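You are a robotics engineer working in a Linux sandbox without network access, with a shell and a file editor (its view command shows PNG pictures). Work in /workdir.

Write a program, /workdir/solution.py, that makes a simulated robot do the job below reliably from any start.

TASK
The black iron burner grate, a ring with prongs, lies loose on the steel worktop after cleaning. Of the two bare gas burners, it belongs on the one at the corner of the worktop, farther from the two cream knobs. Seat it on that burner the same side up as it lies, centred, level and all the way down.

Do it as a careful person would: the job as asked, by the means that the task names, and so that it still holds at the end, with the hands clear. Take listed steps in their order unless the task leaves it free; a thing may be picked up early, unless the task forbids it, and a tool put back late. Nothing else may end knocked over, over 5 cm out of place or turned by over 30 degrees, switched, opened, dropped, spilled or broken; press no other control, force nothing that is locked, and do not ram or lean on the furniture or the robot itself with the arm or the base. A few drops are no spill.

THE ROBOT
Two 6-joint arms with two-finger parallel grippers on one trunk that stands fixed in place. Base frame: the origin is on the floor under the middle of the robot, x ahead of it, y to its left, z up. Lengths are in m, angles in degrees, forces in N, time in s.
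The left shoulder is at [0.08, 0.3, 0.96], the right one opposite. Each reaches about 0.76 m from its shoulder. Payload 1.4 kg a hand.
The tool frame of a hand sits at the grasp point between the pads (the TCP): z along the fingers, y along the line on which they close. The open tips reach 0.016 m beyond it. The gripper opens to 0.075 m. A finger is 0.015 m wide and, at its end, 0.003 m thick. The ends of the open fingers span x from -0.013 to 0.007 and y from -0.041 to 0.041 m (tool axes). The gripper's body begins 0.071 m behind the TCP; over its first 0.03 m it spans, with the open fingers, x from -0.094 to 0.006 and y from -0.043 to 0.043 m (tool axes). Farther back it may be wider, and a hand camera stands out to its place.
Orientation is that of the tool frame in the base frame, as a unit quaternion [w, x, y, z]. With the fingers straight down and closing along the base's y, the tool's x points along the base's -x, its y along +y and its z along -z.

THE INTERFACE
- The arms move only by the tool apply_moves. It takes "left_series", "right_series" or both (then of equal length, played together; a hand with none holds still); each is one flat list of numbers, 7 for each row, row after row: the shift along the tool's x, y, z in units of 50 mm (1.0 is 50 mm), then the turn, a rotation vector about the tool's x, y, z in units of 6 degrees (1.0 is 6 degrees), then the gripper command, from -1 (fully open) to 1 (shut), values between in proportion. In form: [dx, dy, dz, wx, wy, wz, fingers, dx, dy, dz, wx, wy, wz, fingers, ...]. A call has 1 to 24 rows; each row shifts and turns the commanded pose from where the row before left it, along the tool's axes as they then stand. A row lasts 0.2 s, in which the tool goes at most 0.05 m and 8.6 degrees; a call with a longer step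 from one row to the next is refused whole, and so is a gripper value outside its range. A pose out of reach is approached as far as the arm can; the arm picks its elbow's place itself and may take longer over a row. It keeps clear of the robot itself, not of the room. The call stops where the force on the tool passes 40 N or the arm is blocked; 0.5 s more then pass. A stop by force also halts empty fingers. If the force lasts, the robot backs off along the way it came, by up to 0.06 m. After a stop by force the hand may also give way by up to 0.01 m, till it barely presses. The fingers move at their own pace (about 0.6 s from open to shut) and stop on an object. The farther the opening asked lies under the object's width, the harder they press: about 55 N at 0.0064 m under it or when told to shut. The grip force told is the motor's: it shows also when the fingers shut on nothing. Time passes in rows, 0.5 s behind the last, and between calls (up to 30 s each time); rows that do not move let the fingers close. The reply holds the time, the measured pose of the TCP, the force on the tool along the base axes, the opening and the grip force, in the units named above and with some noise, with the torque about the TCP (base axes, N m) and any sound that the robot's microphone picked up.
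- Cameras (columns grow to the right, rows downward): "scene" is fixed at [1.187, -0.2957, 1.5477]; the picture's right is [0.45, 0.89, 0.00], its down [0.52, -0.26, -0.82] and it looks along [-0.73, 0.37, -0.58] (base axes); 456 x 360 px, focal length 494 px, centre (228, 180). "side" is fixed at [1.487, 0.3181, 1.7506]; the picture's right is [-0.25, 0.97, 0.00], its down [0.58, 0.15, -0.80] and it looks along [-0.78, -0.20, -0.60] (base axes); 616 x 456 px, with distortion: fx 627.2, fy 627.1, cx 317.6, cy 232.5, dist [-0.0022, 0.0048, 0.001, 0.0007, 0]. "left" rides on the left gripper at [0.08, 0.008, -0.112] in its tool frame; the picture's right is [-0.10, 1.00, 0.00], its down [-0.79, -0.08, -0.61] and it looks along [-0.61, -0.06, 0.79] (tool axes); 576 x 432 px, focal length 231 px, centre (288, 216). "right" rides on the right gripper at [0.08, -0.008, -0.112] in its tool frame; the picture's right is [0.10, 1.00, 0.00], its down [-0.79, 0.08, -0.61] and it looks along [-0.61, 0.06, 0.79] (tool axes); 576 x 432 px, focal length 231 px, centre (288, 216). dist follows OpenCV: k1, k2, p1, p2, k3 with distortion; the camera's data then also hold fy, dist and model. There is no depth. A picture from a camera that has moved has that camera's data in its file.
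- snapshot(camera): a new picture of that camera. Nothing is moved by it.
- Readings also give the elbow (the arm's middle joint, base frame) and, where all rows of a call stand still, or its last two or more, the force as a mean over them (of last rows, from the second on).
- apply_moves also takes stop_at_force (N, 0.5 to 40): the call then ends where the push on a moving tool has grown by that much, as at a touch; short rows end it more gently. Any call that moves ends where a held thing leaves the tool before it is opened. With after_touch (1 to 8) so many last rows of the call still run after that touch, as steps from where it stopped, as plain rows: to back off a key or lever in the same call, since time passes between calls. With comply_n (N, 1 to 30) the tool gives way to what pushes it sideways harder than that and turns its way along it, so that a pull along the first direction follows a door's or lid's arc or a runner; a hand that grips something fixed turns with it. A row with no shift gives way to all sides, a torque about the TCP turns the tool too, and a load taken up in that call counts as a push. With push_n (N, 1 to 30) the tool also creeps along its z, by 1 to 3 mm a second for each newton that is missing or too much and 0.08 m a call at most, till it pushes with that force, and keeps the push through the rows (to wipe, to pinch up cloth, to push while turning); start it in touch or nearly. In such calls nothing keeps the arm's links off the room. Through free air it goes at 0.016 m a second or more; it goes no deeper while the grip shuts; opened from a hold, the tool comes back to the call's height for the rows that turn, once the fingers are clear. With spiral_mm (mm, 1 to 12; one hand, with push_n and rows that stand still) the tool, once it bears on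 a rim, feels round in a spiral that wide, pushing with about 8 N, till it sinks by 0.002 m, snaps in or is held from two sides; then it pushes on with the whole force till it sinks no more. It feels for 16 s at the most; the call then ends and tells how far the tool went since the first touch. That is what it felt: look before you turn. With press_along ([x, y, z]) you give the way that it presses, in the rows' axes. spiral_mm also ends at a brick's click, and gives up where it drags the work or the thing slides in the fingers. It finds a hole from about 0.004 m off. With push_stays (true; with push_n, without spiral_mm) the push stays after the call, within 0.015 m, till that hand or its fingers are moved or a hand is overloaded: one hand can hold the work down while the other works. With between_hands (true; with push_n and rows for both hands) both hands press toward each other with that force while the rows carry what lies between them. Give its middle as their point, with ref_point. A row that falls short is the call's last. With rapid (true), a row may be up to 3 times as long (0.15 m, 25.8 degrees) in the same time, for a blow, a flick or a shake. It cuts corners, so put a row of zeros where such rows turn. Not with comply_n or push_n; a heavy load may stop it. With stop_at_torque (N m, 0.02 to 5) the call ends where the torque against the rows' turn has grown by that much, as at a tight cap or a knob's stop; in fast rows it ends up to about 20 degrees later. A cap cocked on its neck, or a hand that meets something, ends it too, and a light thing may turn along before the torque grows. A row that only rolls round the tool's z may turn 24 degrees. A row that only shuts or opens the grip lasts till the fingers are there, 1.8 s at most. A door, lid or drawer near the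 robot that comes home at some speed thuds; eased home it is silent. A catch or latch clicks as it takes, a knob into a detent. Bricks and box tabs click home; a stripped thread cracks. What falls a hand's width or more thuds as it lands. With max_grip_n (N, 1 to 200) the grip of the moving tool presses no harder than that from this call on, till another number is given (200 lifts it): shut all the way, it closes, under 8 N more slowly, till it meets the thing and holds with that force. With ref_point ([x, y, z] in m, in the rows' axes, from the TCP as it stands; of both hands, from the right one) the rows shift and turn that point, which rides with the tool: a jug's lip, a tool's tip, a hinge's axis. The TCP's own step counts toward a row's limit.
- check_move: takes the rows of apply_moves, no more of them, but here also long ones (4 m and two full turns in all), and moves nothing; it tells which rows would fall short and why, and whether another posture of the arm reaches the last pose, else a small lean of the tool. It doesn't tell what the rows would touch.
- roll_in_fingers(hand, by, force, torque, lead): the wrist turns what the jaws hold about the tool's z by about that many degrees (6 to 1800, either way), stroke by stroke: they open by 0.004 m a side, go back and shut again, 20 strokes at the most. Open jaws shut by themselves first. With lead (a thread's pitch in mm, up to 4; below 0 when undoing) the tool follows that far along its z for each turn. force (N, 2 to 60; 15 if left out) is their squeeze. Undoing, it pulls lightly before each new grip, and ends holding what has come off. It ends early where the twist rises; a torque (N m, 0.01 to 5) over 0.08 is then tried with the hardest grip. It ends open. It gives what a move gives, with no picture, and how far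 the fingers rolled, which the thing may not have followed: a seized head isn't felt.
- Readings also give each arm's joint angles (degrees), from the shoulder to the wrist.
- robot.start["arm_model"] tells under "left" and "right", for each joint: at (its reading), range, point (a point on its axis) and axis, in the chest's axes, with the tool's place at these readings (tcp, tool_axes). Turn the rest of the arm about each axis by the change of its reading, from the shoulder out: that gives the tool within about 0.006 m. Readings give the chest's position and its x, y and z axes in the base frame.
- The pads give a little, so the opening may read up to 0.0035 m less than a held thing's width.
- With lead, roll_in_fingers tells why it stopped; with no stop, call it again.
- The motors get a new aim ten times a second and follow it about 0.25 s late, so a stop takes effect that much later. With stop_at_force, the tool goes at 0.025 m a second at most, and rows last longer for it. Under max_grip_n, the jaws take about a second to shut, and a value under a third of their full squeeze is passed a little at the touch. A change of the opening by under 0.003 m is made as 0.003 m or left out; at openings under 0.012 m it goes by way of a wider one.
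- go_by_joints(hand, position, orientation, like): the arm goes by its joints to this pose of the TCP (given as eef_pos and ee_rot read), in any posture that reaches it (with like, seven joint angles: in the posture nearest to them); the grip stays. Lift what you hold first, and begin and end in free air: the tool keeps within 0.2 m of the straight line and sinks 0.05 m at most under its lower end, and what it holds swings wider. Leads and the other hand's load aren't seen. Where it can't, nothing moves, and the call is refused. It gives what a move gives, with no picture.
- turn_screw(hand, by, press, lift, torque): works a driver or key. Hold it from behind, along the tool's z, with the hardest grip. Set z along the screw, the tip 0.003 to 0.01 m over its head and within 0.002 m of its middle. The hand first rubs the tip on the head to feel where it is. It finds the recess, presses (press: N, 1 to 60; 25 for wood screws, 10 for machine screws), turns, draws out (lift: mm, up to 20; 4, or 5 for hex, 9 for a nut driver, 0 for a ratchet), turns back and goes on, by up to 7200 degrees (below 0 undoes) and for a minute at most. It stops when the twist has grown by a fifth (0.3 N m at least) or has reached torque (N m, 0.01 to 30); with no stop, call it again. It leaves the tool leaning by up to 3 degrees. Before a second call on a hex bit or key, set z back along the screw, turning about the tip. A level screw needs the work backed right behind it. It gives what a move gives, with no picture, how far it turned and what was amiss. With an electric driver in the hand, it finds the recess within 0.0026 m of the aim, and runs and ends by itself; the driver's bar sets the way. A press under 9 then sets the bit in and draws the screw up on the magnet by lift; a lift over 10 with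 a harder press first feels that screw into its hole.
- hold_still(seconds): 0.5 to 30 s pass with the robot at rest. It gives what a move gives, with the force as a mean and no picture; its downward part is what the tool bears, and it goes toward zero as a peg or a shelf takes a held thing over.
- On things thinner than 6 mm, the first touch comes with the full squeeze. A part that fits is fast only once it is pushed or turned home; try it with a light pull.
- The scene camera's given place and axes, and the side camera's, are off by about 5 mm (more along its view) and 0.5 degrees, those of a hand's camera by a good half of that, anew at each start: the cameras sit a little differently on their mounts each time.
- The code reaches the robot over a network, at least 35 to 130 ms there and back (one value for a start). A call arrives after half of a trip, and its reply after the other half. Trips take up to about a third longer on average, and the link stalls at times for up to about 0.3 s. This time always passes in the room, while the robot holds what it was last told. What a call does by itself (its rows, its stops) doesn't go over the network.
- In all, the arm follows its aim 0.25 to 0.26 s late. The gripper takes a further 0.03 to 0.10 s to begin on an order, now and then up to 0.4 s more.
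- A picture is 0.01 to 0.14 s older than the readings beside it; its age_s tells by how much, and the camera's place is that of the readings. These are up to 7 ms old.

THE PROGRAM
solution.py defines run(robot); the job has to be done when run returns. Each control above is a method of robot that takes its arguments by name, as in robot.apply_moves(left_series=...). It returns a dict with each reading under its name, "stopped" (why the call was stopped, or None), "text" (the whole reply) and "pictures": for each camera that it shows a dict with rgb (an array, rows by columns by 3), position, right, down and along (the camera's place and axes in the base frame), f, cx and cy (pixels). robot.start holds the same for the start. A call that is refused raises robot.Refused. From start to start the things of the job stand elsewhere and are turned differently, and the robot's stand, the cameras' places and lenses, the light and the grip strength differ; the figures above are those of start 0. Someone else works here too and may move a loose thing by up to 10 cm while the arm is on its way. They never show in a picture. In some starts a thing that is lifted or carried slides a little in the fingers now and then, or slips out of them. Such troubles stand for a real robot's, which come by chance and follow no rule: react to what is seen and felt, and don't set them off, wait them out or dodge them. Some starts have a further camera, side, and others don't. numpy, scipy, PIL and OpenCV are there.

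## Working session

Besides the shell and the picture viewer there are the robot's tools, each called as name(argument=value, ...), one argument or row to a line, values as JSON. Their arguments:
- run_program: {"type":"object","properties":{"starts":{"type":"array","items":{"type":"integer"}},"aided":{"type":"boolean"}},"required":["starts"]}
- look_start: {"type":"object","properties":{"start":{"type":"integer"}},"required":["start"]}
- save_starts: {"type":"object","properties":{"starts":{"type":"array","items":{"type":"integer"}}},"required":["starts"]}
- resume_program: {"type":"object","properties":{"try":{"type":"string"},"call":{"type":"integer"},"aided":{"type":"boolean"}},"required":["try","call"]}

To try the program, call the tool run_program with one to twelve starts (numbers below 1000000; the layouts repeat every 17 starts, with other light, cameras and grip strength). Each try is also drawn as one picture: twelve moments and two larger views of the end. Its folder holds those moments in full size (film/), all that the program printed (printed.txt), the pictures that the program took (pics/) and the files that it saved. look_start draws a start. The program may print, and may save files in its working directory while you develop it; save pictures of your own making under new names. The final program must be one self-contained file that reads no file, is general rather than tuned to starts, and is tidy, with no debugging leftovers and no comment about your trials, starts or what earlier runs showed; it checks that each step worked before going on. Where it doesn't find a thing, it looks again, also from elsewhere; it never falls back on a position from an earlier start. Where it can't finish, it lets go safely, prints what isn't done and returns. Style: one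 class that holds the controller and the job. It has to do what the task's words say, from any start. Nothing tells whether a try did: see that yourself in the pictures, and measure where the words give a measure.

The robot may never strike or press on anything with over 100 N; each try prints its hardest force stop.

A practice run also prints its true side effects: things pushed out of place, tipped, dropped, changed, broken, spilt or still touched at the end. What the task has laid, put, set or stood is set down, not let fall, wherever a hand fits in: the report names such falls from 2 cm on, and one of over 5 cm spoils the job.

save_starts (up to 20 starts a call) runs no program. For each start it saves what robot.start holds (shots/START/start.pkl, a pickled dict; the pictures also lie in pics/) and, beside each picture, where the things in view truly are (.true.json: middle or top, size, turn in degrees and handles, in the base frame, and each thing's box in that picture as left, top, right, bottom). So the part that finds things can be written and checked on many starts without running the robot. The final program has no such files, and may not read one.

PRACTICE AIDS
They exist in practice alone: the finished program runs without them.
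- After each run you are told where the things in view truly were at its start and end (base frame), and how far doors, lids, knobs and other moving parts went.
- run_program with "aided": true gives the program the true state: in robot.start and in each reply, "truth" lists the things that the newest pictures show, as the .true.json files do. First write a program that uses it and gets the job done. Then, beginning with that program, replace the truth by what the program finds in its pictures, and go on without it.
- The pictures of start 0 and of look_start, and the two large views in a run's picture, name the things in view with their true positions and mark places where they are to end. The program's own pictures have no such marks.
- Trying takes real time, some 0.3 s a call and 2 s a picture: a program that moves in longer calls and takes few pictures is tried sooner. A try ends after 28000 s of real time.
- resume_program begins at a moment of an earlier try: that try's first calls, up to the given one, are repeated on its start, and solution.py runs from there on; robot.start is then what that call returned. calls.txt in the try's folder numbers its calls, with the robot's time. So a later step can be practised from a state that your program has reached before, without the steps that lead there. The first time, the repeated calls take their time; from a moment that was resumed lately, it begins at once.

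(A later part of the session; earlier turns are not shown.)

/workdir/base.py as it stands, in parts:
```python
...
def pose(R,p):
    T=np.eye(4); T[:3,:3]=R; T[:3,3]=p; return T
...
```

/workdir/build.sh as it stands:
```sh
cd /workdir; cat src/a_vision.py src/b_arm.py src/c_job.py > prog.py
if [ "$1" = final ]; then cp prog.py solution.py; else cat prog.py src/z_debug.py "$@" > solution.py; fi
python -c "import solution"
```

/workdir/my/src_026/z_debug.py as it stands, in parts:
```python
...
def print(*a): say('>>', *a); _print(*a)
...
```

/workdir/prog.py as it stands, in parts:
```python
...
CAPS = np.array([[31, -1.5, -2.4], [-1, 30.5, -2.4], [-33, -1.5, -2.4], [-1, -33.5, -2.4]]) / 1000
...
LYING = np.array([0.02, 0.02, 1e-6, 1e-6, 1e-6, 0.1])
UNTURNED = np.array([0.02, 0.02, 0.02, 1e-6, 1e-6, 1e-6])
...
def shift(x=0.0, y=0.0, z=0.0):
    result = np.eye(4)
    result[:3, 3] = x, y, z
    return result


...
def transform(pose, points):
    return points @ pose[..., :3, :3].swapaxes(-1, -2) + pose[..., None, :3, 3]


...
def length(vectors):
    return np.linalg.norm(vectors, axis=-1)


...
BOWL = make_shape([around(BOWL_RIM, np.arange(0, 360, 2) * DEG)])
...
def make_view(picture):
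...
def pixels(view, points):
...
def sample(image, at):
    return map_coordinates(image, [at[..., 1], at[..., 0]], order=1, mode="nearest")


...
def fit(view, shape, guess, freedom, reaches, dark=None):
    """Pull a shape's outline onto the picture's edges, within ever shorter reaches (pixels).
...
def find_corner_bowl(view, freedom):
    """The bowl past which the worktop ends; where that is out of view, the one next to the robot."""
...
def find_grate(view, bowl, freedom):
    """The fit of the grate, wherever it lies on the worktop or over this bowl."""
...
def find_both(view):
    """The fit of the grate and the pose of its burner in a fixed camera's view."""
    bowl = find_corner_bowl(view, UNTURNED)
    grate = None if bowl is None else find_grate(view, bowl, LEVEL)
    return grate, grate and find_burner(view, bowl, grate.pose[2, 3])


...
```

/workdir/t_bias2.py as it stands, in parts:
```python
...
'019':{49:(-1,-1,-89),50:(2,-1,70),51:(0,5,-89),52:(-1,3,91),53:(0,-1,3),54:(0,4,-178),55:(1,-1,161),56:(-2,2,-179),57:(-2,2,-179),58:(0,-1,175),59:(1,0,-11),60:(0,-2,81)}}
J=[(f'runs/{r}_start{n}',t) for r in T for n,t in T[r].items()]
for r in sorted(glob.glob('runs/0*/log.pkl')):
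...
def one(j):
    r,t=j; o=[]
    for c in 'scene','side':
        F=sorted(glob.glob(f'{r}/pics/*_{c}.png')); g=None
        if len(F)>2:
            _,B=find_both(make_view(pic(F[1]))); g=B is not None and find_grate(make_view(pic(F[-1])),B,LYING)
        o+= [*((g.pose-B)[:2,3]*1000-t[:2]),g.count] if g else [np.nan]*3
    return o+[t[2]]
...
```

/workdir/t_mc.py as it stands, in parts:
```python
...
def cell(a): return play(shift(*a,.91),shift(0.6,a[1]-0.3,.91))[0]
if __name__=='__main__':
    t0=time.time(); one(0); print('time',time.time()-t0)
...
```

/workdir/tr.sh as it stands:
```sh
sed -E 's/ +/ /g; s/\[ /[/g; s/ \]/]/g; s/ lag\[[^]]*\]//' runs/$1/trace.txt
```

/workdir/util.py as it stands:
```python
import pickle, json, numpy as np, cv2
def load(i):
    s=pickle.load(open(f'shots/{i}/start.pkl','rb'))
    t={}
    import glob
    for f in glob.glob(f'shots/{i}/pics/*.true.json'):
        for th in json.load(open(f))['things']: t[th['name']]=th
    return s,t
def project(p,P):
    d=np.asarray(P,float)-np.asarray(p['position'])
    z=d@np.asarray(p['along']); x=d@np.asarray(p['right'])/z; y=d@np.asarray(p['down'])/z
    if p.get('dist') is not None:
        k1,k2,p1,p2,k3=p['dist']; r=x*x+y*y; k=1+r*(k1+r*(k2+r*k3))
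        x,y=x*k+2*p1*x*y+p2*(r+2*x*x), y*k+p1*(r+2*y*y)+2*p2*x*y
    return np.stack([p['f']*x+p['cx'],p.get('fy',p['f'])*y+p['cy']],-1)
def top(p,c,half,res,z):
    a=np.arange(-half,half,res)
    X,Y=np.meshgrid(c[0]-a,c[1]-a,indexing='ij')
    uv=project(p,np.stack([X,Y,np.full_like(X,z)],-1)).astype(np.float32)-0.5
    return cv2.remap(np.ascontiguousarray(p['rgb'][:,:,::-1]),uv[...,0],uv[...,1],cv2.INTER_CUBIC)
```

```bash
cd /workdir && bash build.sh final; bash tr.sh 027_start209 | sed -n '/== left/,$p' | grep -v "^ *[0-9.]* take " | sed -E "s/ \['.*\] true/ true/; s/ \[None.*\] true/ true/; s/ sh\[[^]]*\]//; s/ \[0.9[0-9]*, 0.9[0-9]*\]$//" | cut -c1-150 | head -64; for n in 141 124; do echo "--- $n"; bash tr.sh 027_start$n | grep -E "^==|afar|>>" | sed -E "s/ \['.*\] true/ true/; s/ \[None.*\] true/ true/" | cut -c1-70; done
```

```text
== left tilt48 az-10 at[0.639 0.047 0.929] turn-0 to[0. -0.] sf[0, 4]
 sight fing0.92[2.2 -1. -2.] n372 doubt0.2 d[6. 6.7 -8.3][4. 0.5 -2.8]
 sight fing0.77[2.1 -0.4 -1.7] n290 doubt0.3 d[1.8 -2. 0.8][-0.2 -0. 0.1]
 sight fing0.57[2.5 -1.2 -2.1] n181 doubt0.4 d[-0.3 -0.3 1.8][0.1 0.1 0.1]
 sight fing0.62[2.6 -1.9 -1.7] n188 doubt0.4 d[0.8 -0.6 -1.][-0.1 -0.1 -0.]
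 75.7 set_grip l n 3 p[0.651 0.049 0.928] e[0. -0.1 -1.4][0.1 0.2 -0.3] m6 F1 w57.2 | [0.634, -0.045] y-100.0 t0
 77.7 carry l n 7 p[0.646 0.051 0.938] e[-5.1 2.1 -7.5][0.1 0.6 0.2] m4 F14 w57.2 | [0.628, -0.041] y-100.0 t1
 78.6 carry l n 1 p[0.647 0.051 0.945] e[-4.1 2.5 -0.8][0.1 -0. -0.2] m4 F15 w57.2 | [0.628, -0.041] y-100.0 t1
 81.4 carry l n11 p[0.691 0.206 0.935] e[-4. 2.6 -11.][0.4 1.5 0.6] m7 F9 w57.2 | [0.675, 0.114] y-99.0 t1
 82.2 carry l n 1 p[0.695 0.204 0.952] e[0.7 0.2 6.][-0.1 -0.6 -0.1] m5 F18 w57.2 | [0.678, 0.111] y-100.0 t1
 83.0 carry l n 1 p[0.694 0.203 0.946] e[-0.7 -0.7 -0.4][0.2 0.1 -0.2] m5 F12 w57.2 | [0.677, 0.112] y-100.0 t1
 84.5 place l n 5 p[0.696 0.203 0.938] e[1.6 -0.7 7.][0. -0.4 -0.3] m8 F12 w57.2 | [0.68, 0.111] y-100.0 t1
 85.3 place l n 1 p[0.696 0.203 0.934] e[0.9 -0.5 2.6][0.1 -0.1 -0.1] m9 F10 w57.2 | [0.679, 0.112] y-100.0 t1
 87.3 place l n 7 p[0.692 0.204 0.925] e[-2.1 0.9 2.7][0.2 0.2 -0.1] m13 F7 w57.2 | [0.677, 0.112] y-100.0 t0
 afar None true[-2. 5.] t0
 92.3 place l n 7 p[0.696 0.202 0.93] e[-1.8 0.1 2.4][-0.1 0.2 -0.] m7 F9 w57.2 | [0.68, 0.112] y-100.0 t0
 93.1 place l n 1 p[0.697 0.203 0.932] e[-0.5 0.9 4.5][-0.1 0. -0.] m6 F17 w57.2 | [0.68, 0.112] y-100.0 t0
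 95.0 place l n 7 p[0.695 0.203 0.925] e[-2.5 1.1 6.2][0.1 -0. -0.1] m10 F7 w57.2 | [0.68, 0.112] y-100.0 t0
 afar None true[1. 5.] t0
 98.8 ease_down l n 1 p[0.695 0.203 0.925] e[-0.1 0.3 8.1][-0. -0.3 -0.] m12 F10 w57.2 | [0.68, 0.112] y-100.0 t0
100.1 set_grip l n 3 p[0.696 0.201 0.923] e[0.9 -1.5 6.2][-0.3 -0.6 -0.3] m12 F3 w75.1 | [0.68, 0.112] y-100.0 t0
101.7 clear_hands l n 5 p[0.656 0.208 0.97] e[3.5 -1.3 -4.1][-0. -0.1 -0.] m33 F8 w75.1 | [0.68, 0.112] y-100.0 t0
102.7 clear_hands l n 2 p[0.652 0.209 1.001] e[-0.7 -0.1 -3.4][0. 0.1 -0.] m22 F5 w75.1 | [0.68, 0.112] y-100.0 t0
109.3 clear_hands l n27 p[0.139 0.594 1.021] e[1.7 3.9 1.2][0.4 0.1 -0.1] m181 F3 w75.1 | [0.68, 0.112] y-100.0 t0
 afar [1.1 4.4] yaw-10 sl0.0 true[1. 5.] t0
== left tilt48 az-10 at[0.684 0.206 0.929] turn16 to[-0. 0.] sf[13, 4]
 sight fing0.89[2.5 -1. -2.2] n181 doubt0.4 d[6.2 2.9 -11.4][3.7 0.8 -2.7]
 sight fing0.92[2.3 -1.1 -1.7] n130 doubt0.4 d[0.5 -3. 0.8][-0.1 0.2 -0.1]
 sight fing0.71[2.3 -0.9 -1.9] n116 doubt0.5 d[0.3 -1.1 1.3][0. -0.1 -0.]
 sight fing0.72[2.9 -1.2 -1.9] n108 doubt0.5 d[0.6 -0.3 0.4][-0.2 -0.1 -0.]
126.9 set_grip l n 3 p[0.696 0.202 0.926] e[0.5 -0.1 0.1][0.1 0.2 -0.1] m9 F9 w57.2 | [0.68, 0.112] y-100.0 t0
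128.9 carry l n 7 p[0.695 0.202 0.941] e[-1.1 0.2 -2.5][-0.1 0. 0.1] m5 F15 w57.2 | [0.676, 0.113] y-100.0 t1
130.7 carry l n 6 p[0.672 0.197 0.932] e[1.8 -0.4 -11.4][0.3 1.1 -0.4] m19 F12 w57.2 | [0.68, 0.107] y-85.0 t1
131.4 carry l n 1 p[0.668 0.199 0.939] e[-1.8 1.2 -4.6][0.3 0.7 -0.] m21 F19 w57.2 | [0.677, 0.109] y-84.0 t1
132.2 carry l n 1 p[0.669 0.198 0.942] e[-1. 0.8 -1.5][0.4 0.4 0.2] m20 F18 w57.2 | [0.678, 0.109] y-84.0 t1
133.8 place l n 5 p[0.669 0.199 0.933] e[-1.1 1. 4.6][0.1 -0. 0.2] m25 F17 w57.2 | [0.678, 0.108] y-84.0 t1
135.9 place l n 7 p[0.669 0.2 0.926] e[-0.9 2. 6.3][0. -0.3 0.2] m29 F14 w57.2 | [0.679, 0.108] y-84.0 t0
 afar None true[0. 1.] t0
139.7 ease_down l n 1 p[0.669 0.2 0.925] e[0. 0.8 7.4][0.1 -0.3 0.1] m30 F9 w57.2 | [0.679, 0.108] y-84.0 t0
141.1 set_grip l n 3 p[0.67 0.2 0.923] e[0.7 0.7 5.2][0. -0.5 0.2] m31 F2 w75.1 | [0.679, 0.108] y-84.0 t0
142.6 clear_hands l n 5 p[0.627 0.195 0.97] e[1.6 0. -4.2][-0.1 0. -0.4] m50 F5 w75.1 | [0.679, 0.108] y-84.0 t0
143.6 clear_hands l n 2 p[0.625 0.196 0.997] e[-0.5 0.9 -7.6][-0. 0.5 -0.5] m37 F7 w75.1 | [0.679, 0.108] y-84.0 t0
150.0 clear_hands l n26 p[0.138 0.594 1.02] e[0.8 4.6 0.][0.4 -0. 0.] m182 F3 w75.1 | [0.679, 0.108] y-84.0 t0
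 afar [0.1 -0.4] yaw6 sl0.0 true[0. 1.] t0
>> Done: the grate was last seen 0 mm from the corner burner's middle.
--- 141
 afar [-0.4 -331.7] yaw15 sl0.0 true[-1. -331.] t0
== right tilt48 az15 at[0.647 -0.137 0.943] turn68 to[-0.045 -0.12] sf
 afar [-41.5 -122.3] yaw-8 sl0.0 true[-42. -122.] t0
== left tilt48 az-8 at[0.642 0.076 0.944] turn9 to[0. 0.] sf[0, 0]
 afar [-6.4 0.6] yaw1 sl0.0 true[-5. 5.] t0
 afar [1.6 0.1] yaw0 sl0.0 true[3. 4.] t0
 afar [1.5 2.2] yaw0 sl0.0 true[3. 4.] t0
>> Done: the grate was last seen 3 mm from the corner burner's middle.
--- 124
 afar [0.8 -330.5] yaw14 sl0.0 true[-1. -331.] t0
== right tilt48 az14 at[0.654 -0.136 0.936] turn66 to[-0.045 -0.12] sf
 afar [-46.9 -124.7] yaw-9 sl0.0 true[-48. -125.] t0
== left tilt48 az-9 at[0.644 0.072 0.936] turn15 to[0. 0.] sf[0, 0]
 afar [-0.7 2.7] yaw6 sl0.0 true[-1. 2.] t0
 afar [-1.6 2.4] yaw6 sl0.0 true[-2. 2.] t0
 afar [0.6 0.3] yaw6 sl0.0 true[0. -1.] t0
 afar [0.3 0.6] yaw6 sl0.0 true[0. -1.] t0
>> Done: the grate was last seen 1 mm from the corner burner's middle.
```

```bash
cd /workdir && cat > t_bias3.py <<'E'
from dev import *
import glob,json
from multiprocessing import Pool
def pic(f):
    c=json.load(open(f[:-4]+'.json')); c['rgb']=cv2.imread(f)[...,::-1]; return c
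T={'015':{37:(-2,1),38:(1,0),40:(-1,2),41:(0,1),42:(-1,0),43:(-1,-2),44:(0,2),45:(0,0),46:(-2,-1),47:(1,1),48:(-1,2)},
'019':{49:(-1,-1),50:(2,-1),51:(0,5),52:(-1,3),53:(0,-1),54:(0,4),55:(1,-1),56:(-2,2),57:(-2,2),58:(0,-1),59:(1,0),60:(0,-2)},
'020':{61:(-1,-1),62:(0,3),63:(1,-2),64:(-1,-1),65:(2,3),66:(0,0),67:(-1,-1),68:(0,0),69:(-2,1),70:(0,1),71:(1,1),72:(-2,3)},
'021':{73:(0,-1),90:(1,1),107:(0,4),124:(1,0),141:(1,3),158:(0,1),82:(0,1),99:(-3,1),116:(-2,0),83:(0,-1),100:(1,-1),117:(1,0)},
'024':{7411:(-2,1),28934:(0,3),90210:(1,1),141421:(0,0),271828:(0,1),314159:(0,0),404040:(-1,0),577215:(-1,2),662607:(1,1),707106:(-1,1),811803:(-1,2),999331:(2,0)},
'025':{39:(0,0),74:(0,1),75:(1,0),77:(1,-1),78:(1,-1),79:(-1,2),80:(1,3),81:(-1,1),91:(1,3),175:(0,1),192:(-1,2),209:(-1,3)},
'026':{226:(1,0),243:(1,1),260:(-1,3),277:(-1,1),218:(-2,0),235:(0,2),219:(2,-1),236:(2,2),221:(0,1),222:(-2,-1)},'027':{141:(3,4)}}
J=[(f'runs/{r}_start{n}',np.array(t),c) for r in T for n,t in T[r].items() for c in ('scene','side')]
def one(j):
    r,t,c=j; F=sorted(glob.glob(f'{r}/pics/*_{c}.png')); v=make_view(pic(F[1]))
    g0,B=find_both(v); g=B is not None and find_grate(make_view(pic(F[-1])),B,LYING)
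    if not g: return [np.nan]*8
    bowl=find_corner_bowl(v,UNTURNED); ray=(bowl-v.pose)[:3,3]; rim=bowl[:3,3]+ray*(B[2,3]-bowl[2,3])/ray[2]
    f=fit(v,BOWL,shift(*rim),LYING*[1,1,1,1,1,1e-5],(2,2))
    true=g.pose[:2,3]*1000-t
    return [*(B[:2,3]*1000-true),*(rim[:2]*1000-true),*(f.pose[:2,3]*1000-true),f.count,g.count]
if __name__=='__main__':
    with Pool() as p: R=np.array(p.map(one,J))
    pickle.dump((J,R),open('my/bias3.pkl','wb'))
    print(len(R),np.isnan(R[:,0]).sum(),'caps | rim | rim at height: mean',np.nanmean(R,0).round(2),'sd',np.nanstd(R,0).round(2))
    D=R-np.nanmean(R,0)
    for w in (0,.3,.5,.7,1):
        m=(1-w)*D[:,:2]+w*D[:,2:4]; print(w,np.nanstd(m,0).round(2),np.nanmax(length(m)).round(1))
    for k in np.argsort(-np.nan_to_num(length(R[:,:2])))[:8]: print(J[k][0],J[k][2],R[k].round(1))
    ims=[]
    for k in np.argsort(-np.nan_to_num(length(R[:,:2])))[:6]:
        r,t,c=J[k]; v=make_view(pic(sorted(glob.glob(f'{r}/pics/*_{c}.png'))[1])); _,B=find_both(v)
        a=np.arange(-.13,.13,.0006); P=np.stack([*np.meshgrid(-a,-a,indexing='ij'),np.full((len(a),)*2,-.0024)],-1); at=pixels(v,transform(B,P))
        im=np.ascontiguousarray((255*(np.stack([sample(v.rgb[...,q],at) for q in(2,1,0)],-1)/255)**.6).astype(np.uint8))
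        for q in CAPS: cv2.circle(im,(int((.13-q[1])/.0006),int((.13-q[0])/.0006)),26,(0,255,0),1)
        cv2.putText(im,r[14:]+c,(5,20),0,.7,(0,255,255),2); ims.append(im)
    cv2.imwrite('my/caps.png',np.vstack([np.hstack(ims[:3]),np.hstack(ims[3:])]))
E
OMP_NUM_THREADS=1 python t_bias3.py
```

```text
164 1 caps | rim | rim at height: mean [  0.03   0.39  -0.44  -1.15  -1.02  -1.24 275.34 167.42] sd [ 0.6   1.18  1.31  2.51  2.28  3.63 66.43 25.27]
0 [0.6  1.18] 4.3
0.3 [0.69 1.42] 4.2
0.5 [0.84 1.68] 4.1
0.7 [1.01 2.  ] 4.0
1 [1.31 2.51] 5.3
runs/021_start141 side [  0.7   4.6   0.6   2.5   0.2   3.1 328.  202. ]
runs/027_start141 side [  1.5   4.2   1.5   2.    1.1   2.6 328.  209. ]
runs/026_start260 side [  1.1   3.7   0.6   1.6   0.8   2.2 334.  184. ]
runs/025_start192 scene [  1.    3.1   1.1   1.1   0.8   1.6 342.  199. ]
runs/020_start65 scene [  0.9   3.1   0.5   0.9   0.4   1.4 342.  200. ]
runs/026_start236 scene [  0.9   3.    1.2   0.6   0.7   1.9 319.  227. ]
runs/021_start107 scene [ -0.6   3.1  -0.2   1.2  -0.6   1.4 346.  189. ]
runs/024_start90210 side [  0.2   3.1  -0.7   1.4  -0.3   1.7 313.  189. ]
```

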